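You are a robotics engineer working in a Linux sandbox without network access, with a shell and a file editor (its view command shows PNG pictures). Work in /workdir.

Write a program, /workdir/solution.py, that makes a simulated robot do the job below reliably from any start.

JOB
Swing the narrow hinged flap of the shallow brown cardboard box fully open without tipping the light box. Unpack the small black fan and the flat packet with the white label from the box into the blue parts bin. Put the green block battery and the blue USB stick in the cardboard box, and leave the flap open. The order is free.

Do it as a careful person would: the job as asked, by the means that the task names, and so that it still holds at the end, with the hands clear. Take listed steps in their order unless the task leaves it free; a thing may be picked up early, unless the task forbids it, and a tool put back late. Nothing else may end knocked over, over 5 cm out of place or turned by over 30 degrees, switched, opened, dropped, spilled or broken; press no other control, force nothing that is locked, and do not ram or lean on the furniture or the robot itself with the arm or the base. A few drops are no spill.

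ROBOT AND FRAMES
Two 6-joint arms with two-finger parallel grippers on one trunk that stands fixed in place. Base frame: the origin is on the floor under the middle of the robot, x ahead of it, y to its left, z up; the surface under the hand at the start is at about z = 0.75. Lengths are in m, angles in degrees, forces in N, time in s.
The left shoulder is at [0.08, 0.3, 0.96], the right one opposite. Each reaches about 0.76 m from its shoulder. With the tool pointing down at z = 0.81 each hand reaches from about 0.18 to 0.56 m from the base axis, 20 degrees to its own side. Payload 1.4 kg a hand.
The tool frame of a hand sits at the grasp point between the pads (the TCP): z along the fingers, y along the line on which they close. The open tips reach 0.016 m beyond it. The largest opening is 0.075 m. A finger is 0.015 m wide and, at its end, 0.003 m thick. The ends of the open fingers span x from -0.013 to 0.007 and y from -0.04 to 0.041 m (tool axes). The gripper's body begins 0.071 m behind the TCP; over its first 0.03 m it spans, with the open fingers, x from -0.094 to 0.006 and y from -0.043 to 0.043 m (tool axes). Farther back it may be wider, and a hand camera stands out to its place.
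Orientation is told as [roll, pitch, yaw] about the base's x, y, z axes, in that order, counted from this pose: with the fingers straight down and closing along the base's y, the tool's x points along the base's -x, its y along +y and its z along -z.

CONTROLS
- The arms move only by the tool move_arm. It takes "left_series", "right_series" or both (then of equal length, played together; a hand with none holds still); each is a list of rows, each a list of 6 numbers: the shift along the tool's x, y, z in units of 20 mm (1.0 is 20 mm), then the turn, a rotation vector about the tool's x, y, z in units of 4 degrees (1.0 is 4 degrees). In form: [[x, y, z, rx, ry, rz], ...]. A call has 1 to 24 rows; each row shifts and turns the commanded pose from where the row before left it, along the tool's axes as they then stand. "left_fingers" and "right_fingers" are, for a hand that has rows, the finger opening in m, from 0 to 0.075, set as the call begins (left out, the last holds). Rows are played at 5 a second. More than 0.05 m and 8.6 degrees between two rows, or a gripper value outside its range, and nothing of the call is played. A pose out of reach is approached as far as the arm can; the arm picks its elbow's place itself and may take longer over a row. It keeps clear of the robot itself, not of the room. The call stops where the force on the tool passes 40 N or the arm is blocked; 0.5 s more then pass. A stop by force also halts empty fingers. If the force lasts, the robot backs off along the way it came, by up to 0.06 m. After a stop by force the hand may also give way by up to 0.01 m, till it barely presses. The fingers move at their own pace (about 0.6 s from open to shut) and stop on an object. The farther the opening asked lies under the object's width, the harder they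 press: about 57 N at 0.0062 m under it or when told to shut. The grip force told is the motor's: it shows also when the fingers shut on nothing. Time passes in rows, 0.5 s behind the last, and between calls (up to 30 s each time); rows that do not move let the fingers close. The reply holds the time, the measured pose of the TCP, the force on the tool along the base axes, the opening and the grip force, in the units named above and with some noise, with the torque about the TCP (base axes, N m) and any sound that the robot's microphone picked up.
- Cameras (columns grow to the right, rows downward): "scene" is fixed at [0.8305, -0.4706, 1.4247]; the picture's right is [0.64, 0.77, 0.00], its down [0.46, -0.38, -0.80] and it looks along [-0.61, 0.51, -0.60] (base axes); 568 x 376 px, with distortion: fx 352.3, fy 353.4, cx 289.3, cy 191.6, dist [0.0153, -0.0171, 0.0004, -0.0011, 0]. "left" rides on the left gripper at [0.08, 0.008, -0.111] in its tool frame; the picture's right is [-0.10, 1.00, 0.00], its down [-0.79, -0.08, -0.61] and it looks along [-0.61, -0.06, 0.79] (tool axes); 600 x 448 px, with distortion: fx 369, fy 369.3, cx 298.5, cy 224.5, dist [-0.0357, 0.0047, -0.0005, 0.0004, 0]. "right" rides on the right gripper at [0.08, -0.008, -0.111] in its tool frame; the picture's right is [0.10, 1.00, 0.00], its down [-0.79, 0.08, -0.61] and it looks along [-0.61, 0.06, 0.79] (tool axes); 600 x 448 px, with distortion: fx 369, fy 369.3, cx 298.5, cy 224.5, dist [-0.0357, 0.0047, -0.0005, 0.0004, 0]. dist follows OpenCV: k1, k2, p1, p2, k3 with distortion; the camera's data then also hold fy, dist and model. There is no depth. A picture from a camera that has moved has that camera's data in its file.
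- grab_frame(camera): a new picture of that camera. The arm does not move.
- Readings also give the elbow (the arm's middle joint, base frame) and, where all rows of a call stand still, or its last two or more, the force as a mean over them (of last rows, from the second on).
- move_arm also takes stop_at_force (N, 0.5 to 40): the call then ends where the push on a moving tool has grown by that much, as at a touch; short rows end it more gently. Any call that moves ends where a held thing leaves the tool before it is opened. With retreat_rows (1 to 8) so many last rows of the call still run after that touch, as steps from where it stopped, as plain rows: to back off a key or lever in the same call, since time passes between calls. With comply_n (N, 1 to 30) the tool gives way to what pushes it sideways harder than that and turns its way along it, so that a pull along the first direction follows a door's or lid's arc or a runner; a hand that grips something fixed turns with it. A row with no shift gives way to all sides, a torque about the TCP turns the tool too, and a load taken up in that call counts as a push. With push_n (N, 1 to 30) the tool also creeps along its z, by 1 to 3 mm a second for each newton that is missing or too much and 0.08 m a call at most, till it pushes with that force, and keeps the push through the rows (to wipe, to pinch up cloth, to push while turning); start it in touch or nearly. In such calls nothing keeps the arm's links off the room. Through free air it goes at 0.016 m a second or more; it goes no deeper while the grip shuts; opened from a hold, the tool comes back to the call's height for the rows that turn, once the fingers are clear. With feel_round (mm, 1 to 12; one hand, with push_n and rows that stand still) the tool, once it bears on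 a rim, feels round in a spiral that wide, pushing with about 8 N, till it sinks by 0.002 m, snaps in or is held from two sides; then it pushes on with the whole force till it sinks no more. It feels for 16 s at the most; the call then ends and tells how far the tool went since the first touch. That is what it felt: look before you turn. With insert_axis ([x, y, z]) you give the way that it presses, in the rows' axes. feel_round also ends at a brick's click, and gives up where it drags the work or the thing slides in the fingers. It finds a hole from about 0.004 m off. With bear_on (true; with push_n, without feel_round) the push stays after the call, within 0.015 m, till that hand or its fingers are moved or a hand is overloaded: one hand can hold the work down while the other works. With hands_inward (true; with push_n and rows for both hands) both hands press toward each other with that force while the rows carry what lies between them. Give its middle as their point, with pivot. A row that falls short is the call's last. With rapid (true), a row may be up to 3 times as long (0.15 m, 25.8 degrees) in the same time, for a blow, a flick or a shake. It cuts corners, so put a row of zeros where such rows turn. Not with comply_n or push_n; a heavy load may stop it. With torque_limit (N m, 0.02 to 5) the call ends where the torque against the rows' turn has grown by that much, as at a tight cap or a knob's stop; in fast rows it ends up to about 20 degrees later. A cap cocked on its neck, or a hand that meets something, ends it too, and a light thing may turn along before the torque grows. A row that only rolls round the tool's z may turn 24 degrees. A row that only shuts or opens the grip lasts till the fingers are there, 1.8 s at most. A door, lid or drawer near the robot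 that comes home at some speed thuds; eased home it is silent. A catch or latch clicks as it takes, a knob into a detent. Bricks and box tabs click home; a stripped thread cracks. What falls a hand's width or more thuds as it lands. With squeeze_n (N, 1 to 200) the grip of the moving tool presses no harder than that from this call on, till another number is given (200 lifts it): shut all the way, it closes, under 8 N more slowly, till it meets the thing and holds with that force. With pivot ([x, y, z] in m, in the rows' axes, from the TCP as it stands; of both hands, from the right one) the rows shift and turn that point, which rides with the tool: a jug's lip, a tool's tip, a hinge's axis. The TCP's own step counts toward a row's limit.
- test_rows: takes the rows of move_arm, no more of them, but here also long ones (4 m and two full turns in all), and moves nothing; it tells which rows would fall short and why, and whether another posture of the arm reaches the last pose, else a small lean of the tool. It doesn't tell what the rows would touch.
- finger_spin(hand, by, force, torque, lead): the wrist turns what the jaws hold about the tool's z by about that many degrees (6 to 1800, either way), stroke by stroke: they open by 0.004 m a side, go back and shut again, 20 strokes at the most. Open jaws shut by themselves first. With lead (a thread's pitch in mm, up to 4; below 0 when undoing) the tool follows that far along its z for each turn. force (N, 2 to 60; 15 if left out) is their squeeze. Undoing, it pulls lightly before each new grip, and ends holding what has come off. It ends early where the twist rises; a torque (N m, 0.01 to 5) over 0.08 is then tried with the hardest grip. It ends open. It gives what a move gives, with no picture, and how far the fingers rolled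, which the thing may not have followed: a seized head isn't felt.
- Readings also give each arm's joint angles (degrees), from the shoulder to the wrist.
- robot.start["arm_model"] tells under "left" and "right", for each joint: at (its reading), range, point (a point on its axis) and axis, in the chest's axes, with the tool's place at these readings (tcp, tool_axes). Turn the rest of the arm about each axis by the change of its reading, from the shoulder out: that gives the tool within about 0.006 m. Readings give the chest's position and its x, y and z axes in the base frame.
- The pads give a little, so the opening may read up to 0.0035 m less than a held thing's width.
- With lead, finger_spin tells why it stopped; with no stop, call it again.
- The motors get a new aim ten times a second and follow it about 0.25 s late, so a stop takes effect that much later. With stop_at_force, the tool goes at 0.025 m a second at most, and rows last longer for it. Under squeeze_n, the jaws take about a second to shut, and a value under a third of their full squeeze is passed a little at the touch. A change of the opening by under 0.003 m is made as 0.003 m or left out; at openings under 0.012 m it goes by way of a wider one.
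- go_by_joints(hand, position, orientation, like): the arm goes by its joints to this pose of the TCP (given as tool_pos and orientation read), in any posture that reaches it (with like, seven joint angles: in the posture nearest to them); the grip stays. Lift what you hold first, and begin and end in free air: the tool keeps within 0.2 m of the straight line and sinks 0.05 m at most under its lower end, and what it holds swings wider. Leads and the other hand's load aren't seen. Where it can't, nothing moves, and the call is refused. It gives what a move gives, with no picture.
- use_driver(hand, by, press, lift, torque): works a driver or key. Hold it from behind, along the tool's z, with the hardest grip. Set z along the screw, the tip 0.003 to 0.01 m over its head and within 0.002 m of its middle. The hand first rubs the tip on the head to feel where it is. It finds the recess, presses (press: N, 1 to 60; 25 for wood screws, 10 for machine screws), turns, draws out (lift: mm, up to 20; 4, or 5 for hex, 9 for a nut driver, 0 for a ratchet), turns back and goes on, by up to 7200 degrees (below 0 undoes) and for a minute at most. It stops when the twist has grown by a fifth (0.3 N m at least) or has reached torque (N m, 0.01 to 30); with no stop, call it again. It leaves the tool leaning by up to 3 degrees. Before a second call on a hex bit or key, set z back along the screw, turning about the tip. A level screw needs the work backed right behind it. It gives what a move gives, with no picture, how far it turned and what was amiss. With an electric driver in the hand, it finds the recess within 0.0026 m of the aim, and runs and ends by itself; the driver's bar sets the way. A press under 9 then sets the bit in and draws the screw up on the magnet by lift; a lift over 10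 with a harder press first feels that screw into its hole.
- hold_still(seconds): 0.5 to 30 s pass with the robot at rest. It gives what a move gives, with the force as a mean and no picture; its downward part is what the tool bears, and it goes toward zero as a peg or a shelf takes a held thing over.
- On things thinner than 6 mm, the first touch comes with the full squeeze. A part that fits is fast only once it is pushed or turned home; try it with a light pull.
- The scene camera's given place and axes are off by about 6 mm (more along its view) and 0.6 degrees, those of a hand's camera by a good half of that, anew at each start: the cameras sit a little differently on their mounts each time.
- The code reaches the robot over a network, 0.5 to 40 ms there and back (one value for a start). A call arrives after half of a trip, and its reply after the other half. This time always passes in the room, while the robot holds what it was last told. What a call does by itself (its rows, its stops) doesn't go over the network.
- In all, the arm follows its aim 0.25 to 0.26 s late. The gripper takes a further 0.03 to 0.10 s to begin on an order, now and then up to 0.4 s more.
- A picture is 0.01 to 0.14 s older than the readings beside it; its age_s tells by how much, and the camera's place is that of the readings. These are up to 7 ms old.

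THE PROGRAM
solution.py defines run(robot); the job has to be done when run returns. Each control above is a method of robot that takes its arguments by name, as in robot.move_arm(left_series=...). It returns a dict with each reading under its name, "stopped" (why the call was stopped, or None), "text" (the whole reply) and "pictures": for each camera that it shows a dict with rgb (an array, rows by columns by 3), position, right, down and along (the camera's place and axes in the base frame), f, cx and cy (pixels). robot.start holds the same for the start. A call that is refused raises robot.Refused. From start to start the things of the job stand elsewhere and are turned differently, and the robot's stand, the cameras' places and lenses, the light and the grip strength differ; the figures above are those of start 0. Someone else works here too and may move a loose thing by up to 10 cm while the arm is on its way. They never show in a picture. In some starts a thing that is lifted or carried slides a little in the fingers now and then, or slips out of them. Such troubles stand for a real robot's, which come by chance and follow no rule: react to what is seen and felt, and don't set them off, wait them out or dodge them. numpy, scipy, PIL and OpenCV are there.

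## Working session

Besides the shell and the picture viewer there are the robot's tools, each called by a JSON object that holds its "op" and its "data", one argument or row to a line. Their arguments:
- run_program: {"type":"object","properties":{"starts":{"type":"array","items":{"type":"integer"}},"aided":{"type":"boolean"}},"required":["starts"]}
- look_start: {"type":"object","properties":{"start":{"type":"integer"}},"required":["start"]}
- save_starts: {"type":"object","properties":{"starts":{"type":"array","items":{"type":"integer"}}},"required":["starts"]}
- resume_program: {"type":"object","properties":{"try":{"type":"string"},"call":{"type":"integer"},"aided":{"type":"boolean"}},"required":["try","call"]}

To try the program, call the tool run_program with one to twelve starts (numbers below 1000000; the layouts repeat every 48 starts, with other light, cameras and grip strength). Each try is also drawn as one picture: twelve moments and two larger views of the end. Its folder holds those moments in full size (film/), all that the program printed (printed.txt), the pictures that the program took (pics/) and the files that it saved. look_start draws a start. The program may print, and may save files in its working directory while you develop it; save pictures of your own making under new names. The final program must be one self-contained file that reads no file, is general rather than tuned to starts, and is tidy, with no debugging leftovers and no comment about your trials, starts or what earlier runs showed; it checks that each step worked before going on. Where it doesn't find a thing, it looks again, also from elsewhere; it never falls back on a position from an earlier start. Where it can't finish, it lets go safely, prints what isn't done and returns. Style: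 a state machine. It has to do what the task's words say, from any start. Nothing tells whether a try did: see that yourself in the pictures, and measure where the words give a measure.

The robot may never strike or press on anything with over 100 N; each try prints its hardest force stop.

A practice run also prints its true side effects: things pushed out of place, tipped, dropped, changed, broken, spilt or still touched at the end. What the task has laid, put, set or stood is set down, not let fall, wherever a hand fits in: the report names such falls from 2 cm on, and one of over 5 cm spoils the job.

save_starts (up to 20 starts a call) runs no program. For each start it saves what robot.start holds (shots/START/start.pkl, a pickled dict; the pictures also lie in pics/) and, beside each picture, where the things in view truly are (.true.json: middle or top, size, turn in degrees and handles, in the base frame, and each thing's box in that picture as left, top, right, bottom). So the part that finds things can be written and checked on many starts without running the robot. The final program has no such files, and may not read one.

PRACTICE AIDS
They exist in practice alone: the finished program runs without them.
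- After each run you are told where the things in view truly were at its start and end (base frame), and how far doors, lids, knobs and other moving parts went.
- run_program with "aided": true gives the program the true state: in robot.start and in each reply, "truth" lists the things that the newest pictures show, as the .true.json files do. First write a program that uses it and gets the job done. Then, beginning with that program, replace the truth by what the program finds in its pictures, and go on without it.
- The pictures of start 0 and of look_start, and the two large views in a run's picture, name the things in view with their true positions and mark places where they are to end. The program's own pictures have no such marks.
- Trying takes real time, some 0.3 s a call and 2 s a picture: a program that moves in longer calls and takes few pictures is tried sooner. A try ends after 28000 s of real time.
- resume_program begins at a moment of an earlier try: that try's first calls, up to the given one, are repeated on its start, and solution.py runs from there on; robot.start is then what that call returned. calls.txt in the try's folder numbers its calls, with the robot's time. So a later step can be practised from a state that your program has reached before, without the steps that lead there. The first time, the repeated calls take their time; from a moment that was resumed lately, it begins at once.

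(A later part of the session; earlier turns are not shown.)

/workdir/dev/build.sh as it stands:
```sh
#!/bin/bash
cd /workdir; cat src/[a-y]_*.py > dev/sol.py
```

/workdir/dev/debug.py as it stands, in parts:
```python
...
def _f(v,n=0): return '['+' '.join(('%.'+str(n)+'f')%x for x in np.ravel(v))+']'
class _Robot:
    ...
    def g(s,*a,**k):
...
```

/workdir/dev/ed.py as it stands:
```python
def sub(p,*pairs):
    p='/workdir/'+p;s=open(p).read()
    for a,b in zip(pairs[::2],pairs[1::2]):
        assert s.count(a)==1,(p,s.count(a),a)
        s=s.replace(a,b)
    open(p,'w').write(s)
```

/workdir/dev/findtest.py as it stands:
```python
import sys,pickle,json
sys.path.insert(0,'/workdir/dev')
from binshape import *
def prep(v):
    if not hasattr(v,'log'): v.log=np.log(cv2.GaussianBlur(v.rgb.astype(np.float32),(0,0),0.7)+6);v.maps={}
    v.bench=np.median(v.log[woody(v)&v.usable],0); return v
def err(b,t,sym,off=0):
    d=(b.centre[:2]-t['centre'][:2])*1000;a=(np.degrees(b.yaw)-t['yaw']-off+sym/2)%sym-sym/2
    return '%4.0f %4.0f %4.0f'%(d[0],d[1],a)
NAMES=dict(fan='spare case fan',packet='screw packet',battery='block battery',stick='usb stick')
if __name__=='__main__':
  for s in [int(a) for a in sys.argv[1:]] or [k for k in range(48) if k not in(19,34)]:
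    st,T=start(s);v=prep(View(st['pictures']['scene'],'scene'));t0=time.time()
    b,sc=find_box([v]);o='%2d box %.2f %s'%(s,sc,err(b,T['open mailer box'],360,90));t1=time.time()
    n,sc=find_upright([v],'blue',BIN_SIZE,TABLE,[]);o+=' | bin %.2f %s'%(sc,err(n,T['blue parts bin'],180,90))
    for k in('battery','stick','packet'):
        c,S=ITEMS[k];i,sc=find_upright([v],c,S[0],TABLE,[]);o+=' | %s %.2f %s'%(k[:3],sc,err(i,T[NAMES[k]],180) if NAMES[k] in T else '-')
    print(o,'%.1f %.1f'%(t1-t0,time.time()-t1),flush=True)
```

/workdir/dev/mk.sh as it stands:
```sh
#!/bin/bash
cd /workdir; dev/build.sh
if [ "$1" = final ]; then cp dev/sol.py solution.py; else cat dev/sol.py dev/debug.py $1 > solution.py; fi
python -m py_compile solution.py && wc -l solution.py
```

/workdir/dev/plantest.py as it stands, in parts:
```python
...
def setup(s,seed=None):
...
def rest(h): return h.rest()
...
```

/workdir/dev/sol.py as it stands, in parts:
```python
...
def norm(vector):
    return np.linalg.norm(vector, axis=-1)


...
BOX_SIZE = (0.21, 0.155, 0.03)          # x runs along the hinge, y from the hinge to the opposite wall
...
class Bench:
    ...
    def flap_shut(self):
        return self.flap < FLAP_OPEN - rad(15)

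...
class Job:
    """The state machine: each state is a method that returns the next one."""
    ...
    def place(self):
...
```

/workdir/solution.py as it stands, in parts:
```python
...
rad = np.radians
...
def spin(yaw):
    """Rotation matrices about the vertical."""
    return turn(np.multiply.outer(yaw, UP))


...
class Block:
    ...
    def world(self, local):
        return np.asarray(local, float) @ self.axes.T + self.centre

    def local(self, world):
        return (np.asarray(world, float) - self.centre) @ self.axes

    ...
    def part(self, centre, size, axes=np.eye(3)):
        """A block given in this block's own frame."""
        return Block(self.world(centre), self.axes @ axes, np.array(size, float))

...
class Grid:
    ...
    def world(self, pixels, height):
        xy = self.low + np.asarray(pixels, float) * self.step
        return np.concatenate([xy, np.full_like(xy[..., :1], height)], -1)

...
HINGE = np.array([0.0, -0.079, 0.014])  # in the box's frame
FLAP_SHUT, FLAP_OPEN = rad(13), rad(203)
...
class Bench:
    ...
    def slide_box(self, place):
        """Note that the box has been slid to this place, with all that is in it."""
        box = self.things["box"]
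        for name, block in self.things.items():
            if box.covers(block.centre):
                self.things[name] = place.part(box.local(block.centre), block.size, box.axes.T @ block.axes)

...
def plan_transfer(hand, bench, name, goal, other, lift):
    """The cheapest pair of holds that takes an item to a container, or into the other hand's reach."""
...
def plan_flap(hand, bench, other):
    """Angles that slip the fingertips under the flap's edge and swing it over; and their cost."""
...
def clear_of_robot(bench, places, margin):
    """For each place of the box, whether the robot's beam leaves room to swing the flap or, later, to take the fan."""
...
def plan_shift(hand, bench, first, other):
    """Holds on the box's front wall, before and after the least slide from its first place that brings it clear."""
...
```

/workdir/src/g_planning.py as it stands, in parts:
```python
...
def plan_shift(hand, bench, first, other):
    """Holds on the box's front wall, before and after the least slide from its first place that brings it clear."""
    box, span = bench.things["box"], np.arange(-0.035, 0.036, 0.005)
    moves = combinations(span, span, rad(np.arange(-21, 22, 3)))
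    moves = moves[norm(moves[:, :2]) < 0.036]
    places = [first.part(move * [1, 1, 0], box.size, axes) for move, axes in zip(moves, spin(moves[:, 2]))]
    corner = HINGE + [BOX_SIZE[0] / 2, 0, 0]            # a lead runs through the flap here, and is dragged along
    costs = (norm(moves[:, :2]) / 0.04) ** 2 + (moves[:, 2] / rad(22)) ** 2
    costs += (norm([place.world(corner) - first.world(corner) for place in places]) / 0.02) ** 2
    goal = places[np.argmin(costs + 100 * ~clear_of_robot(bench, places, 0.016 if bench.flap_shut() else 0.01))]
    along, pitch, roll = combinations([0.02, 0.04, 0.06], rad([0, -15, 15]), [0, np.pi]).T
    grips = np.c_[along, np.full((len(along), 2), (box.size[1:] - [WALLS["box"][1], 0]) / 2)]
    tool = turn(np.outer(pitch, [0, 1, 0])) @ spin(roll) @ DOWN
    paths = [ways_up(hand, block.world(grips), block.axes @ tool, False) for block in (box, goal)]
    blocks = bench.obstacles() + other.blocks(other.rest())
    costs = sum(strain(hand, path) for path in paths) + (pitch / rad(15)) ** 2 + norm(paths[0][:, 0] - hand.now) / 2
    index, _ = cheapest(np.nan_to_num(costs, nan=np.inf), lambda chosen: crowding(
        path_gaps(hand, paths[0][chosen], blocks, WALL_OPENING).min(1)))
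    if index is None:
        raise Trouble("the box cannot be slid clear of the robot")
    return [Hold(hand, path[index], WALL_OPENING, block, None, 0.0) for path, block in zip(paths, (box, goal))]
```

{"op": "run_program", "data": {
  "starts": [291,298,301,294],
  "aided": false
}}

```text
start 291: the program ran to its end; ended at 432 s after 185 calls; force stops 0; side effects: none; picture: runs/040_start291/film.png
truly, at the start (base frame, m): mailer flap middle [0.21, -0.469, 0.784], turned to 190.0 degrees (shut 190.0, open 0.0); spare case fan middle [0.204, -0.441, 0.766], turned -133.0 degrees; blue parts bin middle [0.528, -0.005, 0.812], turned -22.0 degrees; screw packet middle [0.255, -0.403, 0.76], turned -45.0 degrees; block battery middle [0.296, -0.154, 0.774], turned 63.0 degrees; open mailer box top [0.24, -0.417, 0.754], turned -135.0 degrees; usb stick middle [0.384, -0.285, 0.754], turned 23.0 degrees; cable tie middle [0.283, -0.684, 0.752], turned -67.0 degrees; monitor power cord middle [0.283, -0.805, 0.764]; grey network lead middle [0.322, -0.686, 0.755]; grey network lead middle [0.3, -0.634, 0.757]; keyboard and mouse receiver middle [0.156, -0.666, 1.039], turned 154.0 degrees; grey network lead middle [0.306, -0.6, 0.756]; grey network lead middle [0.298, -0.576, 0.755]; computer power cord middle [0.407, -0.687, 0.772]; video lead middle [0.028, -0.782, 0.794]
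truly, at the end (base frame, m): mailer flap middle [0.196, -0.497, 0.771], turned to 2.1 degrees (shut 190.0, open 0.0); spare case fan middle [0.482, -0.116, 0.766], turned -113.0 degrees; blue parts bin middle [0.506, -0.056, 0.812], turned -22.0 degrees; screw packet middle [0.492, -0.018, 0.76], turned -113.0 degrees; block battery middle [0.287, -0.451, 0.778], turned -49.0 degrees; open mailer box top [0.262, -0.422, 0.754], turned -141.0 degrees; usb stick middle [0.237, -0.387, 0.758], turned 10.0 degrees; open mailer box middle [0.262, -0.422, 0.765], turned -139.0 degrees; usb lead middle [0.282, -0.547, 0.761]; grey network lead middle [0.298, -0.576, 0.755]; keyboard and mouse receiver middle [0.156, -0.666, 1.039], turned 154.0 degrees; grey network lead middle [0.306, -0.6, 0.756]; far usb plug middle [0.444, -0.472, 0.754], turned 34.0 degrees; grey network lead middle [0.3, -0.634, 0.757]; open desktop computer middle [0.006, -0.569, 0.919], turned 154.0 degrees; memory module middle [0.439, -0.325, 0.752], turned -43.0 degrees
truly, parts that move: mailer flap turns from 190 (shut) to 0 (open) degrees: 190 at the start, -0 to 190 on the way, 2.1 at the end; dock erase button slides from 0 (shut) to 2 (open) mm: -0 at the start, -0 to -0 on the way, -0 at the end; dock test button slides from 0 (shut) to 2 (open) mm: -0 at the start, -0 to -0 on the way, -0 at the end; dock clone button slides from 0 (shut) to 2 (open) mm: -0 at the start, -0 to -0 on the way, -0 at the end
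done

start 298: the program ran to its end; ended at 418 s after 182 calls; force stops 0; side effects: none; picture: runs/040_start298/film.png
truly, at the start (base frame, m): mailer flap middle [0.21, -0.469, 0.784], turned to 190.0 degrees (shut 190.0, open 0.0); spare case fan middle [0.204, -0.441, 0.766], turned -133.0 degrees; blue parts bin middle [0.477, -0.069, 0.812], turned -27.0 degrees; screw packet middle [0.255, -0.403, 0.76], turned -45.0 degrees; block battery middle [0.334, -0.319, 0.774], turned 65.0 degrees; open mailer box top [0.24, -0.417, 0.754], turned -135.0 degrees; usb stick middle [0.313, -0.226, 0.754], turned -121.0 degrees; cable tie middle [0.283, -0.684, 0.752], turned -67.0 degrees; monitor power cord middle [0.283, -0.805, 0.764]; grey network lead middle [0.322, -0.686, 0.755]; grey network lead middle [0.3, -0.634, 0.757]; grey network lead middle [0.306, -0.6, 0.756]; grey network lead middle [0.298, -0.576, 0.755]; usb plug middle [0.15, -0.549, 0.754], turned 160.0 degrees; computer power cord middle [0.407, -0.687, 0.772]; video lead middle [0.028, -0.782, 0.794]
truly, at the end (base frame, m): mailer flap middle [0.205, -0.488, 0.771], turned to 1.6 degrees (shut 190.0, open 0.0); spare case fan middle [0.449, -0.125, 0.766], turned -117.0 degrees; blue parts bin middle [0.477, -0.069, 0.812], turned -27.0 degrees; screw packet middle [0.463, -0.03, 0.76], turned -117.0 degrees; block battery middle [0.241, -0.371, 0.778], turned -54.0 degrees; open mailer box top [0.277, -0.419, 0.754], turned -146.0 degrees; usb stick middle [0.283, -0.465, 0.758], turned -146.0 degrees; open mailer box middle [0.277, -0.419, 0.765], turned -144.0 degrees; usb lead middle [0.283, -0.542, 0.761]; grey network lead middle [0.298, -0.576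, 0.755]; grey network lead middle [0.306, -0.6, 0.756]; far usb plug middle [0.444, -0.466, 0.754], turned 35.0 degrees; usb plug middle [0.117, -0.547, 0.758], turned 143.0 degrees; grey network lead middle [0.3, -0.634, 0.757]; memory module middle [0.439, -0.325, 0.752], turned -43.0 degrees; open desktop computer middle [0.006, -0.569, 0.919], turned 154.0 degrees
truly, parts that move: mailer flap turns from 190 (shut) to 0 (open) degrees: 190 at the start, -0 to 190 on the way, 1.6 at the end; dock erase button slides from 0 (shut) to 2 (open) mm: -0 at the start, -0 to -0 on the way, -0 at the end; dock test button slides from 0 (shut) to 2 (open) mm: -0 at the start, -0 to -0 on the way, -0 at the end; dock clone button slides from 0 (shut) to 2 (open) mm: -0 at the start, -0 to -0 on the way, -0 at the end
done

start 301: the program ran to its end; ended at 438 s after 184 calls; force stops 0; side effects: none; picture: runs/040_start301/film.png
truly, at the start (base frame, m): mailer flap middle [0.21, -0.469, 0.784], turned to 190.0 degrees (shut 190.0, open 0.0); spare case fan middle [0.204, -0.441, 0.766], turned -133.0 degrees; blue parts bin middle [0.478, -0.003, 0.812], turned -130.0 degrees; screw packet middle [0.255, -0.403, 0.76], turned -45.0 degrees; block battery middle [0.264, -0.247, 0.774], turned 77.0 degrees; open mailer box top [0.24, -0.417, 0.754], turned -135.0 degrees; usb stick middle [0.327, -0.243, 0.754], turned 49.0 degrees; cable tie middle [0.283, -0.684, 0.752], turned -67.0 degrees; monitor power cord middle [0.283, -0.805, 0.764]; grey network lead middle [0.322, -0.686, 0.755]; grey network lead middle [0.3, -0.634, 0.757]; grey network lead middle [0.306, -0.6, 0.756]; grey network lead middle [0.298, -0.576, 0.755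]; video lead middle [0.028, -0.782, 0.794]; computer power cord middle [0.407, -0.687, 0.772]; usb plug middle [0.15, -0.549, 0.754], turned 160.0 degrees
truly, at the end (base frame, m): mailer flap middle [0.198, -0.503, 0.771], turned to 1.6 degrees (shut 190.0, open 0.0); spare case fan middle [0.525, -0.041, 0.766], turned -38.0 degrees; blue parts bin middle [0.477, -0.003, 0.812], turned -130.0 degrees; screw packet middle [0.444, 0.027, 0.76], turned -132.0 degrees; block battery middle [0.219, -0.38, 0.778], turned -49.0 degrees; open mailer box top [0.263, -0.428, 0.754], turned -140.0 degrees; usb stick middle [0.283, -0.444, 0.758], turned 41.0 degrees; open mailer box middle [0.263, -0.428, 0.765], turned -138.0 degrees; usb lead middle [0.283, -0.548, 0.761]; grey network lead middle [0.298, -0.576, 0.755]; grey network lead middle [0.306, -0.6, 0.756]; usb plug middle [0.116, -0.549, 0.758], turned 139.0 degrees; far usb plug middle [0.444, -0.47, 0.754], turned 34.0 degrees; grey network lead middle [0.3, -0.634, 0.757]; open desktop computer middle [0.006, -0.569, 0.919], turned 154.0 degrees; memory module middle [0.439, -0.325, 0.752], turned -43.0 degrees
truly, parts that move: mailer flap turns from 190 (shut) to 0 (open) degrees: 190 at the start, -0 to 190 on the way, 1.6 at the end; dock erase button slides from 0 (shut) to 2 (open) mm: -0 at the start, -0 to -0 on the way, -0 at the end; dock test button slides from 0 (shut) to 2 (open) mm: -0 at the start, -0 to -0 on the way, -0 at the end; dock clone button slides from 0 (shut) to 2 (open) mm: -0 at the start, -0 to -0 on the way, -0 at the end
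done

start 294: the program ran to its end; ended at 367 s after 158 calls; force stops 0; side effects: none; picture: runs/040_start294/film.png
truly, at the start (base frame, m): mailer flap middle [0.246, -0.504, 0.784], turned to 190.0 degrees (shut 190.0, open 0.0); spare case fan middle [0.24, -0.476, 0.766], turned -133.0 degrees; blue parts bin middle [0.498, -0.041, 0.812], turned -41.0 degrees; screw packet middle [0.29, -0.438, 0.76], turned -45.0 degrees; block battery middle [0.346, -0.301, 0.774], turned -34.0 degrees; open mailer box top [0.276, -0.453, 0.754], turned -135.0 degrees; usb stick middle [0.375, -0.237, 0.754], turned -51.0 degrees; open desktop computer middle [0.041, -0.605, 0.919], turned 154.0 degrees; usb plug middle [0.185, -0.585, 0.754], turned 160.0 degrees; open mailer box middle [0.276, -0.453, 0.765], turned -133.0 degrees; memory module middle [-0.01, -0.602, 1.001], turned 154.0 degrees; usb lead middle [0.348, -0.543, 0.768]; grey network lead middle [0.333, -0.611, 0.755]; grey network lead middle [0.342, -0.635, 0.756]; grey network lead middle [0.336, -0.669, 0.757]; hard drive middle [-0.062, -0.515, 1.009], turned 154.0 degrees
truly, at the end (base frame, m): mailer flap middle [0.218, -0.534, 0.77], turned to 0.2 degrees (shut 190.0, open 0.0); spare case fan middle [0.454, -0.092, 0.766], turned -131.0 degrees; blue parts bin middle [0.498, -0.041, 0.812], turned -41.0 degrees; screw packet middle [0.496, -0.001, 0.76], turned -129.0 degrees; block battery middle [0.23, -0.411, 0.778], turned 47.0 degrees; open mailer box top [0.276, -0.453, 0.754], turned -135.0 degrees; usb stick middle [0.29, -0.474, 0.758], turned -163.0 degrees; open mailer box middle [0.276, -0.453, 0.765], turned -133.0 degrees; usb lead middle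 [0.31, -0.574, 0.762]; usb plug middle [0.144, -0.584, 0.757], turned 136.0 degrees; open desktop computer middle [0.041, -0.605, 0.919], turned 154.0 degrees; grey network lead middle [0.333, -0.611, 0.755]; grey network lead middle [0.342, -0.635, 0.756]; far usb plug middle [0.478, -0.501, 0.754], turned 29.0 degrees; memory module middle [-0.01, -0.602, 1.001], turned 154.0 degrees; grey network lead middle [0.336, -0.669, 0.757]
truly, parts that move: mailer flap turns from 190 (shut) to 0 (open) degrees: 190 at the start, -0 to 190 on the way, 0.2 at the end; dock erase button slides from 0 (shut) to 2 (open) mm: -0 at the start, -0 to -0 on the way, -0 at the end; dock test button slides from 0 (shut) to 2 (open) mm: -0 at the start, -0 to -0 on the way, -0 at the end; dock clone button slides from 0 (shut) to 2 (open) mm: -0 at the start, -0 to -0 on the way, -0 at the end; top desk pedestal drawer slides from 0 (shut) to 455 (open) mm: 0 at the start, 0 to 0 on the way, 0 at the end
done
```

```bash
cd /workdir && export OMP_NUM_THREADS=1 && md5sum solution.py final_2300.py && cat > dev/shiftnoise.py <<'E'
import sys
sys.path.insert(0,'/workdir/dev')
from plantest import *
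cn=HINGE+[0.105,0,0]
for s in map(int,sys.argv[1:]):
  rng=np.random.default_rng(s)
  for k in range(8):
    st,H,B=setup(s,s);R,L=H['right'],H['left'];o=[]
    for h in H.values(): h.now=h.aim=h.rest()
    true=B.things['box']
    e=np.r_[rng.normal(size=2)*0.003,0]*(k>0);B.slide_box(true.part(e,true.size,spin(rad(rng.normal()*1.0*(k>0)))));bx=B.things['box']
    clear=next(m for m in np.arange(0.03,-0.05,-0.001) if clear_of_robot(B,[bx],m)[0])
    def shift():
      if not clear_of_robot(B,[B.things['box']],0.004)[0]:
        a,b=plan_shift(R,B,bx,L);g=b.item
        o.append('| shift %s %.0fdeg corner %s c%.1f'%((bx.local(g.centre)[:2]*1000).round(),np.degrees(g.yaw-bx.yaw),((bx.local(g.world(cn))-cn)[:2]*1000).round(),a.cost));B.slide_box(g)
    shift()
    if o: p,c=plan_flap(R,B,L);o.append('| flap %.1f'%c)
    B.flap=FLAP_OPEN;shift()
    if o: o.append('| fan %.1f'%plan_transfer(R,B,'fan','bin',L,0.0)[1])
    print(s,(e[:2]*1000).round(),'clear %.0f'%(clear*1000),*o,flush=True)
E
python dev/shiftnoise.py 21 29 10
```

```text
590bdd1b49221ab50a9b7b29fa2ea86d  solution.py
590bdd1b49221ab50a9b7b29fa2ea86d  final_2300.py
21 [0. 0.] clear 4
21 [ 5. -0.] clear 7
21 [-2. -3.] clear 2 | shift [ -5. -15.] 6deg corner [ 3. -4.] c0.0 | flap 1.1 | fan 3.3
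21 [3. 2.] clear 6
21 [-5. -5.] clear 1 | shift [ -5. -10.] 6deg corner [3. 1.] c0.0 | flap 1.1 | fan 3.3
21 [3. 7.] clear 7
21 [-3.  4.] clear 3 | shift [  0. -15.] 6deg corner [ 8. -4.] c0.0 | flap 1.1 | fan 3.3
21 [ 1. -2.] clear 5
29 [-0.  0.] clear 4
29 [-1.  0.] clear 3 | shift [-10. -15.] 9deg corner [1. 2.] c0.0 | flap 1.1 | fan 3.3
29 [ 1. -0.] clear 6
29 [-2. -1.] clear 2 | shift [-10. -15.] 9deg corner [1. 2.] c0.0 | flap 1.1 | fan 3.3
29 [-5. -7.] clear 1 | shift [ -5. -15.] 6deg corner [ 3. -4.] c0.0 | flap 1.1 | fan 3.3
29 [-2. -2.] clear 3 | shift [-10. -15.] 9deg corner [1. 2.] c0.0 | flap 1.1 | fan 3.3
29 [1. 2.] clear 5
29 [3. 9.] clear 7
10 [-0. -0.] clear -32 | shift [ -5. -35.] 18deg corner [14.  1.] c0.0 | flap 3.5 | shift [15. 20.] -9deg corner [1. 5.] c0.0 | fan 3.3
10 [ 1. -1.] clear -31 | shift [ -5. -30.] 18deg corner [14.  6.] c0.0 | flap 3.5 | shift [15. 15.] -6deg corner [6. 4.] c0.0 | fan 3.3
10 [3. 3.] clear -29 | shift [ -5. -35.] 18deg corner [14.  1.] c0.0 | flap 3.5 | shift [15. 10.] -6deg corner [ 6. -1.] c0.0 | fan 3.3
10 [-1. -2.] clear -33 | shift [ -5. -35.] 18deg corner [14.  1.] c0.0 | flap 3.5 | shift [15. 20.] -6deg corner [6. 9.] c0.0 | fan 3.3
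10 [-1. -0.] clear -33 | shift [ -0. -35.] 18deg corner [19.  1.] c0.0 | flap 3.5 | shift [15. 20.] -9deg corner [1. 5.] c0.0 | fan 3.3
10 [-3.  1.] clear -35 | shift [ -5. -35.] 21deg corner [16.  8.] c0.0 | flap 3.5 | shift [15. 20.] -9deg corner [1. 5.] c0.0 | fan 3.3
10 [-1.  1.] clear -32 | shift [ -0. -35.] 18deg corner [19.  1.] c0.0 | flap 3.5 | shift [15. 15.] -6deg corner [6. 4.] c0.0 | fan 3.3
10 [-3. -2.] clear -34 | shift [ -5. -35.] 18deg corner [14.  1.] c0.0 | flap 3.5 | shift [20. 20.] -12deg corner [ 1. -0.] c0.0 | fan 3.3
```

```bash
cd /workdir && export OMP_NUM_THREADS=1 && cp -r src src_bak_2355 && python - <<'E'
import sys; sys.path.insert(0,'dev')
from ed import sub
sub('src/g_planning.py','''    corner = HINGE + [BOX_SIZE[0] / 2, 0, 0]            # a lead runs through the flap here, and is dragged along
    costs = (norm(moves[:, :2]) / 0.04) ** 2 + (moves[:, 2] / rad(22)) ** 2
    costs += (norm([place.world(corner) - first.world(corner) for place in places]) / 0.02) ** 2
''','''    # A lead runs through the flap's far corner. The swing pushes its plug toward the computer; the slide must not.
    corner = HINGE + [BOX_SIZE[0] / 2, 0, 0]
    drags = first.local(np.array([place.world(corner) for place in places])) - corner
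    costs = (norm(moves[:, :2]) / 0.04) ** 2 + (moves[:, 2] / rad(22)) ** 2
    costs += norm((drags[:, :2] - [0.008, 0.004]) / [0.02, 0.008]) ** 2
''')
E
dev/build.sh && python dev/shiftnoise.py 21 29 10 | grep shift
cat > dev/x_forceshift.py <<'E'
_cr=Job.box_is_cramped
def _cr2(s): return _cr(s) or (s.shifts==0 and s.bench.flap_shut() and not clear_of_robot(s.bench,[s.bench.things['box']],0.012)[0])
Job.box_is_cramped=_cr2
_ps=plan_shift
def plan_shift(h,b,first,o):
    r=_ps(h,b,first,o);g=r[1].item;print('shift',_f(first.local(g.centre)[:2]*1000),'%.0f'%np.degrees(g.yaw-first.yaw));return r
E
dev/mk.sh dev/x_forceshift.py
```

```text
21 [-2. -3.] clear 2 | shift [ -0. -10.] 6deg corner [8. 1.] c0.0 | flap 1.1 | fan 3.3
21 [-5. -5.] clear 1 | shift [ 0. -5.] 6deg corner [8. 6.] c0.0 | flap 1.1 | fan 3.3
21 [-3.  4.] clear 3 | shift [  5. -10.] 6deg corner [13.  1.] c0.0 | flap 1.1 | fan 3.3
29 [-1.  0.] clear 3 | shift [  5. -10.] 6deg corner [13.  1.] c0.0 | flap 1.1 | fan 3.3
29 [-2. -1.] clear 2 | shift [  5. -10.] 6deg corner [13.  1.] c0.0 | flap 1.1 | fan 3.3
29 [-5. -7.] clear 1 | shift [ -0. -10.] 6deg corner [8. 1.] c0.0 | flap 1.1 | fan 3.3
29 [-2. -2.] clear 3 | shift [  5. -10.] 6deg corner [13.  1.] c0.0 | flap 1.1 | fan 3.3
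10 [-0. -0.] clear -32 | shift [  0. -30.] 18deg corner [19.  6.] c0.0 | flap 3.5 | shift [20. 10.] -3deg corner [16.  5.] c0.0 | fan 3.3
10 [ 1. -1.] clear -31 | shift [ -5. -30.] 18deg corner [14.  6.] c0.0 | flap 3.5 | shift [15. 15.] -6deg corner [6. 4.] c0.0 | fan 3.3
10 [3. 3.] clear -29 | shift [ -0. -30.] 18deg corner [19.  6.] c0.0 | flap 3.5 | shift [15. 10.] -3deg corner [11.  5.] c0.0 | fan 3.3
10 [-1. -2.] clear -33 | shift [ -0. -30.] 18deg corner [19.  6.] c0.0 | flap 3.5 | shift [20. 15.] -6deg corner [11.  4.] c0.0 | fan 3.3
10 [-1. -0.] clear -33 | shift [ -0. -35.] 18deg corner [19.  1.] c0.0 | flap 3.5 | shift [20. 10.] -3deg corner [16.  5.] c0.0 | fan 3.3
10 [-3.  1.] clear -35 | shift [ -5. -35.] 21deg corner [16.  8.] c0.0 | flap 3.5 | shift [20. 15.] -6deg corner [11.  4.] c0.0 | fan 3.3
10 [-1.  1.] clear -32 | shift [ -0. -35.] 18deg corner [19.  1.] c0.0 | flap 3.5 | shift [15. 15.] -6deg corner [6. 4.] c0.0 | fan 3.3
10 [-3. -2.] clear -34 | shift [ -0. -30.] 18deg corner [19.  6.] c0.0 | flap 3.5 | shift [20. 20.] -9deg corner [6. 5.] c0.0 | fan 3.3
2061 solution.py
```

{"op": "run_program", "data": {
  "starts": [309,311,317,342,302,335],
  "aided": false
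}}

```text
start 309: the program ran to its end; ended at 412 s after 167 calls; force stops 0; side effects: none; picture: runs/041_start309/film.png
truly, at the start (base frame, m): mailer flap middle [0.246, -0.504, 0.784], turned to 190.0 degrees (shut 190.0, open 0.0); spare case fan middle [0.24, -0.476, 0.766], turned -133.0 degrees; blue parts bin middle [0.509, -0.04, 0.812], turned 49.0 degrees; screw packet middle [0.29, -0.438, 0.76], turned -45.0 degrees; block battery middle [0.274, -0.187, 0.774], turned 65.0 degrees; open mailer box top [0.276, -0.453, 0.754], turned -135.0 degrees; usb stick middle [0.407, -0.285, 0.754], turned -64.0 degrees; usb plug middle [0.185, -0.585, 0.754], turned 160.0 degrees; open desktop computer middle [0.041, -0.605, 0.919], turned 154.0 degrees; open mailer box middle [0.276, -0.453, 0.765], turned -133.0 degrees; usb lead middle [0.348, -0.543, 0.768]; grey network lead middle [0.333, -0.611, 0.755]; memory module middle [-0.01, -0.602, 1.001], turned 154.0 degrees; grey network lead middle [0.342, -0.635, 0.756]; grey network lead middle [0.336, -0.669, 0.757]; hard drive middle [-0.062, -0.515, 1.009], turned 154.0 degrees
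truly, at the end (base frame, m): mailer flap middle [0.223, -0.553, 0.77], turned to 1.1 degrees (shut 190.0, open 0.0); spare case fan middle [0.552, -0.076, 0.766], turned -40.0 degrees; blue parts bin middle [0.509, -0.04, 0.812], turned 49.0 degrees; screw packet middle [0.464, 0.005, 0.76], turned 48.0 degrees; block battery middle [0.234, -0.438, 0.778], turned -39.0 degrees; open mailer box top [0.272, -0.467, 0.754], turned -130.0 degrees; usb stick middle [0.289, -0.487, 0.758], turned -158.0 degrees; open mailer box middle [0.272, -0.467, 0.765], turned -128.0 degrees; usb lead middle [0.317, -0.582, 0.762]; grey network lead middle [0.333, -0.611, 0.755]; usb plug middle [0.154, -0.582, 0.757], turned 125.0 degrees; grey network lead middle [0.342, -0.635, 0.756]; open desktop computer middle [0.041, -0.605, 0.919], turned 154.0 degrees; far usb plug middle [0.479, -0.5, 0.754], turned 32.0 degrees; memory module middle [0.474, -0.361, 0.752], turned -43.0 degrees; grey network lead middle [0.336, -0.669, 0.757]
truly, parts that move: mailer flap turns from 190 (shut) to 0 (open) degrees: 190 at the start, -0 to 190 on the way, 1.1 at the end; dock erase button slides from 0 (shut) to 2 (open) mm: -0 at the start, -0 to -0 on the way, -0 at the end; dock test button slides from 0 (shut) to 2 (open) mm: -0 at the start, -0 to -0 on the way, -0 at the end; dock clone button slides from 0 (shut) to 2 (open) mm: -0 at the start, -0 to -0 on the way, -0 at the end; top desk pedestal drawer slides from 0 (shut) to 455 (open) mm: 0 at the start, 0 to 0 on the way, 0 at the end
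shift [5 -10] 6
done

start 311: the program ran to its end; ended at 414 s after 173 calls; force stops 0; side effects: none; picture: runs/041_start311/film.png
truly, at the start (base frame, m): mailer flap middle [0.246, -0.504, 0.784], turned to 190.0 degrees (shut 190.0, open 0.0); spare case fan middle [0.24, -0.476, 0.766], turned -133.0 degrees; blue parts bin middle [0.525, -0.036, 0.812], turned -59.0 degrees; screw packet middle [0.29, -0.438, 0.76], turned -45.0 degrees; block battery middle [0.292, -0.163, 0.774], turned 42.0 degrees; open mailer box top [0.276, -0.453, 0.754], turned -135.0 degrees; usb stick middle [0.414, -0.232, 0.754], turned -139.0 degrees; usb plug middle [0.185, -0.585, 0.754], turned 160.0 degrees; open desktop computer middle [0.041, -0.605, 0.919], turned 154.0 degrees; open mailer box middle [0.276, -0.453, 0.765], turned -133.0 degrees; usb lead middle [0.348, -0.543, 0.768]; grey network lead middle [0.333, -0.611, 0.755]; grey network lead middle [0.342, -0.635, 0.756]; grey network lead middle [0.336, -0.669, 0.757]; hard drive middle [-0.062, -0.515, 1.009], turned 154.0 degrees; cable tie middle [0.318, -0.719, 0.752], turned -67.0 degrees
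truly, at the end (base frame, m): mailer flap middle [0.218, -0.55, 0.77], turned to 1.3 degrees (shut 190.0, open 0.0); spare case fan middle [0.501, -0.123, 0.766], turned -148.0 degrees; blue parts bin middle [0.553, -0.093, 0.812], turned -59.0 degrees; screw packet middle [0.594, -0.096, 0.76], turned 34.0 degrees; block battery middle [0.313, -0.5, 0.778], turned -129.0 degrees; open mailer box top [0.268, -0.464, 0.754], turned -130.0 degrees; usb stick middle [0.234, -0.434, 0.758], turned 53.0 degrees; open mailer box middle [0.268, -0.464, 0.765], turned -128.0 degrees; usb lead middle [0.314, -0.581, 0.762]; grey network lead middle [0.333, -0.611, 0.755]; usb plug middle [0.15, -0.581, 0.757], turned 126.0 degrees; open desktop computer middle [0.041, -0.605, 0.919], turned 154.0 degrees; grey network lead middle [0.342, -0.635, 0.756]; far usb plug middle [0.477, -0.501, 0.754], turned 31.0 degrees; memory module middle [0.474, -0.361, 0.752], turned -43.0 degrees; grey network lead middle [0.336, -0.669, 0.757]
truly, parts that move: mailer flap turns from 190 (shut) to 0 (open) degrees: 190 at the start, -0 to 190 on the way, 1.3 at the end; dock erase button slides from 0 (shut) to 2 (open) mm: -0 at the start, -0 to -0 on the way, -0 at the end; dock test button slides from 0 (shut) to 2 (open) mm: -0 at the start, -0 to -0 on the way, -0 at the end; dock clone button slides from 0 (shut) to 2 (open) mm: -0 at the start, -0 to -0 on the way, -0 at the end; label print button slides from 0 (shut) to 2 (open) mm: -0 at the start, -0 to -0 on the way, -0 at the end
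shift [-0 -10] 6
done

start 317: the program ran to its end; ended at 398 s after 169 calls; force stops 0; side effects: none; picture: runs/041_start317/film.png
truly, at the start (base frame, m): mailer flap middle [0.246, -0.504, 0.784], turned to 190.0 degrees (shut 190.0, open 0.0); spare case fan middle [0.24, -0.476, 0.766], turned -133.0 degrees; blue parts bin middle [0.518, -0.042, 0.812], turned -119.0 degrees; screw packet middle [0.29, -0.438, 0.76], turned -45.0 degrees; block battery middle [0.297, -0.191, 0.774], turned -153.0 degrees; open mailer box top [0.276, -0.453, 0.754], turned -135.0 degrees; usb stick middle [0.415, -0.289, 0.754], turned 133.0 degrees; usb plug middle [0.185, -0.585, 0.754], turned 160.0 degrees; open desktop computer middle [0.041, -0.605, 0.919], turned 154.0 degrees; open mailer box middle [0.276, -0.453, 0.765], turned -133.0 degrees; usb lead middle [0.348, -0.543, 0.768]; memory module middle [-0.01, -0.602, 1.001], turned 154.0 degrees; grey network lead middle [0.333, -0.611, 0.755]; grey network lead middle [0.342, -0.635, 0.756]; grey network lead middle [0.336, -0.669, 0.757]; hard drive middle [-0.062, -0.515, 1.009], turned 154.0 degrees
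truly, at the end (base frame, m): mailer flap middle [0.218, -0.549, 0.77], turned to 1.4 degrees (shut 190.0, open 0.0); spare case fan middle [0.462, -0.011, 0.766], turned 149.0 degrees; blue parts bin middle [0.518, -0.042, 0.812], turned -119.0 degrees; screw packet middle [0.526, -0.085, 0.76], turned -34.0 degrees; block battery middle [0.308, -0.495, 0.778], turned 80.0 degrees; open mailer box top [0.267, -0.463, 0.754], turned -130.0 degrees; usb stick middle [0.245, -0.44, 0.758], turned 81.0 degrees; open mailer box middle [0.267, -0.463, 0.765], turned -128.0 degrees; usb lead middle [0.313, -0.581, 0.762]; grey network lead middle [0.333, -0.611, 0.755]; usb plug middle [0.149, -0.581, 0.757], turned 128.0 degrees; grey network lead middle [0.342, -0.635, 0.756]; open desktop computer middle [0.041, -0.605, 0.919], turned 154.0 degrees; far usb plug middle [0.477, -0.503, 0.754], turned 32.0 degrees; memory module middle [0.474, -0.361, 0.752], turned -43.0 degrees; grey network lead middle [0.336, -0.669, 0.757]
truly, parts that move: mailer flap turns from 190 (shut) to 0 (open) degrees: 190 at the start, -0 to 190 on the way, 1.4 at the end; dock erase button slides from 0 (shut) to 2 (open) mm: -0 at the start, -0 to -0 on the way, -0 at the end; dock test button slides from 0 (shut) to 2 (open) mm: -0 at the start, -0 to -0 on the way, -0 at the end; top desk pedestal drawer slides from 0 (shut) to 455 (open) mm: 0 at the start, 0 to 0 on the way, 0 at the end; label print button slides from 0 (shut) to 2 (open) mm: -0 at the start, -0 to -0 on the way, -0 at the end
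shift [-0 -10] 6
done

start 342: the program ran to its end; ended at 410 s after 173 calls; force stops 0; side effects: none; picture: runs/041_start342/film.png
truly, at the start (base frame, m): mailer flap middle [0.246, -0.504, 0.784], turned to 190.0 degrees (shut 190.0, open 0.0); spare case fan middle [0.24, -0.476, 0.766], turned -133.0 degrees; blue parts bin middle [0.498, -0.041, 0.812], turned -41.0 degrees; screw packet middle [0.29, -0.438, 0.76], turned -45.0 degrees; block battery middle [0.346, -0.301, 0.774], turned -34.0 degrees; open mailer box top [0.276, -0.453, 0.754], turned -135.0 degrees; usb stick middle [0.375, -0.237, 0.754], turned -51.0 degrees; open desktop computer middle [0.041, -0.605, 0.919], turned 154.0 degrees; usb plug middle [0.185, -0.585, 0.754], turned 160.0 degrees; open mailer box middle [0.276, -0.453, 0.765], turned -133.0 degrees; memory module middle [-0.01, -0.602, 1.001], turned 154.0 degrees; keyboard and mouse receiver middle [0.191, -0.702, 1.039], turned 154.0 degrees; usb lead middle [0.348, -0.543, 0.768]; grey network lead middle [0.333, -0.611, 0.755]; grey network lead middle [0.342, -0.635, 0.756]; grey network lead middle [0.336, -0.669, 0.757]
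truly, at the end (base frame, m): mailer flap middle [0.229, -0.545, 0.77], turned to 1.0 degrees (shut 190.0, open 0.0); spare case fan middle [0.456, -0.089, 0.766], turned -132.0 degrees; blue parts bin middle [0.498, -0.041, 0.812], turned -41.0 degrees; screw packet middle [0.496, -0.002, 0.76], turned -131.0 degrees; block battery middle [0.235, -0.422, 0.778], turned -70.0 degrees; open mailer box top [0.282, -0.461, 0.754], turned -132.0 degrees; usb stick middle [0.29, -0.477, 0.758], turned -101.0 degrees; open mailer box middle [0.282, -0.461, 0.765], turned -130.0 degrees; usb lead middle [0.322, -0.581, 0.762]; usb plug middle [0.157, -0.588, 0.757], turned 132.0 degrees; open desktop computer middle [0.041, -0.605, 0.919], turned 154.0 degrees; keyboard and mouse receiver middle [0.191, -0.702, 1.039], turned 154.0 degrees; grey network lead middle [0.333, -0.611, 0.755]; grey network lead middle [0.342, -0.635, 0.756]; grey network lead middle [0.336, -0.669, 0.757]; far usb plug middle [0.485, -0.5, 0.754], turned 32.0 degrees
truly, parts that move: mailer flap turns from 190 (shut) to 0 (open) degrees: 190 at the start, -0 to 190 on the way, 1 at the end; dock erase button slides from 0 (shut) to 2 (open) mm: -0 at the start, -0 to -0 on the way, -0 at the end; dock test button slides from 0 (shut) to 2 (open) mm: -0 at the start, -0 to -0 on the way, -0 at the end; dock clone button slides from 0 (shut) to 2 (open) mm: -0 at the start, -0 to -0 on the way, -0 at the end; top desk pedestal drawer slides from 0 (shut) to 455 (open) mm: 0 at the start, 0 to 0 on the way, 0 at the end
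shift [10 0] 3
done

start 302: the program ran to its end; ended at 510 s after 202 calls; force stops 0; side effects: none; picture: runs/041_start302/film.png
truly, at the start (base frame, m): mailer flap middle [0.21, -0.469, 0.784], turned to 190.0 degrees (shut 190.0, open 0.0); spare case fan middle [0.204, -0.441, 0.766], turned -133.0 degrees; blue parts bin middle [0.39, -0.099, 0.812], turned 40.0 degrees; screw packet middle [0.255, -0.403, 0.76], turned -45.0 degrees; block battery middle [0.312, -0.24, 0.774], turned -167.0 degrees; open mailer box top [0.24, -0.417, 0.754], turned -135.0 degrees; usb stick middle [0.339, -0.304, 0.754], turned -142.0 degrees; cable tie middle [0.283, -0.684, 0.752], turned -67.0 degrees; grey network lead middle [0.322, -0.686, 0.755]; monitor power cord middle [0.283, -0.805, 0.764]; grey network lead middle [0.3, -0.634, 0.757]; grey network lead middle [0.306, -0.6, 0.756]; grey network lead middle [0.298, -0.576, 0.755]; computer power cord middle [0.407, -0.687, 0.772]; usb plug middle [0.15, -0.549, 0.754], turned 160.0 degrees; video lead middle [0.028, -0.782, 0.794]
truly, at the end (base frame, m): mailer flap middle [0.206, -0.496, 0.771], turned to 1.9 degrees (shut 190.0, open 0.0); spare case fan middle [0.429, -0.146, 0.766], turned -48.0 degrees; blue parts bin middle [0.39, -0.099, 0.812], turned 40.0 degrees; screw packet middle [0.35, -0.055, 0.76], turned -138.0 degrees; block battery middle [0.32, -0.444, 0.778], turned -51.0 degrees; open mailer box top [0.274, -0.424, 0.754], turned -143.0 degrees; usb stick middle [0.252, -0.398, 0.758], turned 99.0 degrees; open mailer box middle [0.274, -0.424, 0.765], turned -141.0 degrees; usb lead middle [0.287, -0.546, 0.761]; grey network lead middle [0.298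, -0.576, 0.755]; grey network lead middle [0.306, -0.6, 0.756]; far usb plug middle [0.447, -0.469, 0.754], turned 36.0 degrees; usb plug middle [0.123, -0.552, 0.758], turned 142.0 degrees; grey network lead middle [0.3, -0.634, 0.757]; memory module middle [0.439, -0.325, 0.752], turned -43.0 degrees; open desktop computer middle [0.006, -0.569, 0.919], turned 154.0 degrees
truly, parts that move: mailer flap turns from 190 (shut) to 0 (open) degrees: 190 at the start, -0 to 190 on the way, 1.9 at the end; dock erase button slides from 0 (shut) to 2 (open) mm: -0 at the start, -0 to -0 on the way, -0 at the end; dock test button slides from 0 (shut) to 2 (open) mm: -0 at the start, -0 to -0 on the way, -0 at the end; dock clone button slides from 0 (shut) to 2 (open) mm: -0 at the start, -0 to -0 on the way, -0 at the end; top desk pedestal drawer slides from 0 (shut) to 455 (open) mm: 0 at the start, 0 to 0 on the way, 0 at the end
shift [-5 -30] 18
shift [25 20] -9
done

start 335: the program ran to its end; ended at 485 s after 195 calls; force stops 0; side effects: none; picture: runs/041_start335/film.png
truly, at the start (base frame, m): mailer flap middle [0.21, -0.469, 0.784], turned to 190.0 degrees (shut 190.0, open 0.0); spare case fan middle [0.204, -0.441, 0.766], turned -133.0 degrees; blue parts bin middle [0.509, -0.024, 0.812], turned -43.0 degrees; screw packet middle [0.255, -0.403, 0.76], turned -45.0 degrees; block battery middle [0.317, -0.1, 0.774], turned -66.0 degrees; open mailer box top [0.24, -0.417, 0.754], turned -135.0 degrees; usb stick middle [0.445, -0.206, 0.754], turned -120.0 degrees; cable tie middle [0.283, -0.684, 0.752], turned -67.0 degrees; grey network lead middle [0.322, -0.686, 0.755]; monitor power cord middle [0.283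, -0.805, 0.764]; grey network lead middle [0.3, -0.634, 0.757]; grey network lead middle [0.306, -0.6, 0.756]; grey network lead middle [0.298, -0.576, 0.755]; computer power cord middle [0.407, -0.687, 0.772]; usb plug middle [0.15, -0.549, 0.754], turned 160.0 degrees; video lead middle [0.028, -0.782, 0.794]
truly, at the end (base frame, m): mailer flap middle [0.207, -0.504, 0.77], turned to 1.1 degrees (shut 190.0, open 0.0); spare case fan middle [0.469, -0.066, 0.766], turned -134.0 degrees; blue parts bin middle [0.509, -0.024, 0.812], turned -43.0 degrees; screw packet middle [0.521, 0.03, 0.76], turned -133.0 degrees; block battery middle [0.289, -0.449, 0.778], turned 131.0 degrees; open mailer box top [0.272, -0.429, 0.754], turned -141.0 degrees; usb stick middle [0.253, -0.401, 0.758], turned 71.0 degrees; open mailer box middle [0.272, -0.429, 0.765], turned -139.0 degrees; usb lead middle [0.292, -0.549, 0.761]; grey network lead middle [0.298, -0.576, 0.755]; grey network lead middle [0.306, -0.6, 0.756]; far usb plug middle [0.448, -0.469, 0.754], turned 37.0 degrees; usb plug middle [0.127, -0.548, 0.758], turned 139.0 degrees; grey network lead middle [0.3, -0.634, 0.757]; memory module middle [0.439, -0.325, 0.752], turned -43.0 degrees; open desktop computer middle [0.006, -0.569, 0.919], turned 154.0 degrees
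truly, parts that move: mailer flap turns from 190 (shut) to 0 (open) degrees: 190 at the start, -0 to 190 on the way, 1.1 at the end; dock erase button slides from 0 (shut) to 2 (open) mm: -0 at the start, -0 to -0 on the way, -0 at the end; dock test button slides from 0 (shut) to 2 (open) mm: -0 at the start, -0 to -0 on the way, -0 at the end; dock clone button slides from 0 (shut) to 2 (open) mm: -0 at the start, -0 to -0 on the way, -0 at the end
shift [0 -30] 18
shift [25 15] -6
done
```

```bash
cd /workdir && export OMP_NUM_THREADS=1 && python - <<'E'
import numpy as np
D=np.array([(-2,-18.3,5,-36),(-2.7,-16.2,5,-34),(-12.5,-14.4,8,-28),(6.6,-13,5,-35),(1.7,-13.5,5,-34),(.2,-13.4,5,-32),(9.8,-1.8,3,-28),(0,0,0,-24),
(1,-5,0,-28),(6,-3,0,-24),(2,-3,1,-25),(3,-3,2,-23),(5,0,0,-23),(1,-1,0,-25),(2,1,0,-23),(0,-1,0,-24),(0,0,0,-24)])
A=np.c_[np.ones(len(D)),D[:,:3]];c=np.linalg.lstsq(A,D[:,3],rcond=None)[0];print('const, per mm x, per mm y, per deg',c.round(2),'residuals',(A@c-D[:,3]).round(0))
E
cp src_bak_2355/g_planning.py src/g_planning.py && python - <<'E'
import sys; sys.path.insert(0,'dev')
from ed import sub
sub('src/g_planning.py','''    costs += (norm([place.world(corner) - first.world(corner) for place in places]) / 0.02) ** 2
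''','''    costs += (norm([place.world(corner) - first.world(corner) for place in places]) / 0.02) ** 2
    costs += 1.5 * (moves[:, 1] < 0.004)                # a slide toward the computer would turn the lead's plug
''')
E
dev/build.sh && python dev/shiftnoise.py 21 29 6 10 3 | grep shift
```

```text
const, per mm x, per mm y, per deg [-22.77  -0.3    0.81   0.22] residuals [ 0.  0. -1.  1.  1. -1.  1.  1.  1. -3. -1. -3. -1.  1.  0.  0.  1.]
21 [-2. -3.] clear 2 | shift [25.  5.] -6deg corner [16. -6.] c0.0 | flap 1.1 | fan 3.3
21 [-5. -5.] clear 1 | shift [20.  5.] 0deg corner [20.  5.] c0.0 | flap 1.1 | fan 3.3
21 [-3.  4.] clear 3 | shift [25.  5.] -6deg corner [16. -6.] c0.0 | flap 1.1 | fan 3.3
29 [-1.  0.] clear 3 | shift [20.  5.] 0deg corner [20.  5.] c0.0 | flap 1.1 | fan 3.3
29 [-2. -1.] clear 2 | shift [20.  5.] 0deg corner [20.  5.] c0.0 | flap 1.1 | fan 3.3
29 [-5. -7.] clear 1 | shift [25.  5.] -3deg corner [21. -0.] c0.0 | flap 1.1 | fan 3.3
29 [-2. -2.] clear 3 | shift [20.  5.] 0deg corner [20.  5.] c0.0 | flap 1.1 | fan 3.3
6 [-3.  1.] clear 2 | shift [20.  5.] 0deg corner [20.  5.] c0.0 | flap 1.1 | fan 3.3
6 [-0.  4.] clear 3 | shift [25. 25.] -15deg corner [1. 1.] c0.0 | flap 1.1 | fan 3.3
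6 [-2.  0.] clear 2 | shift [20.  5.] 0deg corner [20.  5.] c0.0 | flap 1.1 | fan 3.3
10 [-0. -0.] clear -32 | shift [ -5. -35.] 18deg corner [14.  1.] c0.0 | flap 3.5 | shift [15. 20.] -9deg corner [1. 5.] c0.0 | fan 3.3
10 [ 1. -1.] clear -31 | shift [ -5. -30.] 18deg corner [14.  6.] c0.0 | flap 3.5 | shift [15. 15.] -6deg corner [6. 4.] c0.0 | fan 3.3
10 [3. 3.] clear -29 | shift [ -5. -35.] 18deg corner [14.  1.] c0.0 | flap 3.5 | shift [15. 10.] -6deg corner [ 6. -1.] c0.0 | fan 3.3
10 [-1. -2.] clear -33 | shift [ -5. -35.] 18deg corner [14.  1.] c0.0 | flap 3.5 | shift [15. 20.] -6deg corner [6. 9.] c0.0 | fan 3.3
10 [-1. -0.] clear -33 | shift [ -0. -35.] 18deg corner [19.  1.] c0.0 | flap 3.5 | shift [15. 20.] -9deg corner [1. 5.] c0.0 | fan 3.3
10 [-3.  1.] clear -35 | shift [ -5. -35.] 21deg corner [16.  8.] c0.0 | flap 3.5 | shift [15. 20.] -9deg corner [1. 5.] c0.0 | fan 3.3
10 [-1.  1.] clear -32 | shift [ -0. -35.] 18deg corner [19.  1.] c0.0 | flap 3.5 | shift [15. 15.] -6deg corner [6. 4.] c0.0 | fan 3.3
10 [-3. -2.] clear -34 | shift [ -5. -35.] 18deg corner [14.  1.] c0.0 | flap 3.5 | shift [20. 20.] -12deg corner [ 1. -0.] c0.0 | fan 3.3
3 [ 0. -0.] clear -32 | shift [ -5. -35.] 18deg corner [14.  1.] c0.0 | flap 3.5 | shift [15. 20.] -9deg corner [1. 5.] c0.0 | fan 6.2
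3 [-2. -1.] clear -33 | shift [ -5. -35.] 18deg corner [14.  1.] c0.0 | flap 3.5 | shift [15. 20.] -9deg corner [1. 5.] c0.0 | fan 6.2
3 [-6. -1.] clear -38 | shift [ -0. -35.] 18deg corner [19.  1.] c0.0 | flap 3.5 | shift [20. 20.] -9deg corner [6. 5.] c0.0 | fan 6.2
3 [10.  1.] clear -25 | shift [-10. -30.] 18deg corner [9. 6.] c0.0 | flap 3.5 | shift [10. 10.] -6deg corner [ 1. -1.] c0.0 | fan 6.2
3 [-1. -2.] clear -33 | shift [ -5. -35.] 18deg corner [14.  1.] c0.0 | flap 3.5 | shift [15. 20.] -9deg corner [1. 5.] c0.0 | fan 6.2
3 [-1.  1.] clear -33 | shift [ -0. -35.] 18deg corner [19.  1.] c0.0 | flap 3.5 | shift [15. 20.] -9deg corner [1. 5.] c0.0 | fan 6.2
3 [ 3. -1.] clear -30 | shift [ -5. -30.] 18deg corner [14.  6.] c0.0 | flap 3.5 | shift [15. 15.] -9deg corner [ 1. -0.] c0.0 | fan 6.2
3 [5. 2.] clear -28 | shift [ -5. -35.] 18deg corner [14.  1.] c0.0 | flap 3.5 | shift [10. 15.] -6deg corner [1. 4.] c0.0 | fan 6.2
```

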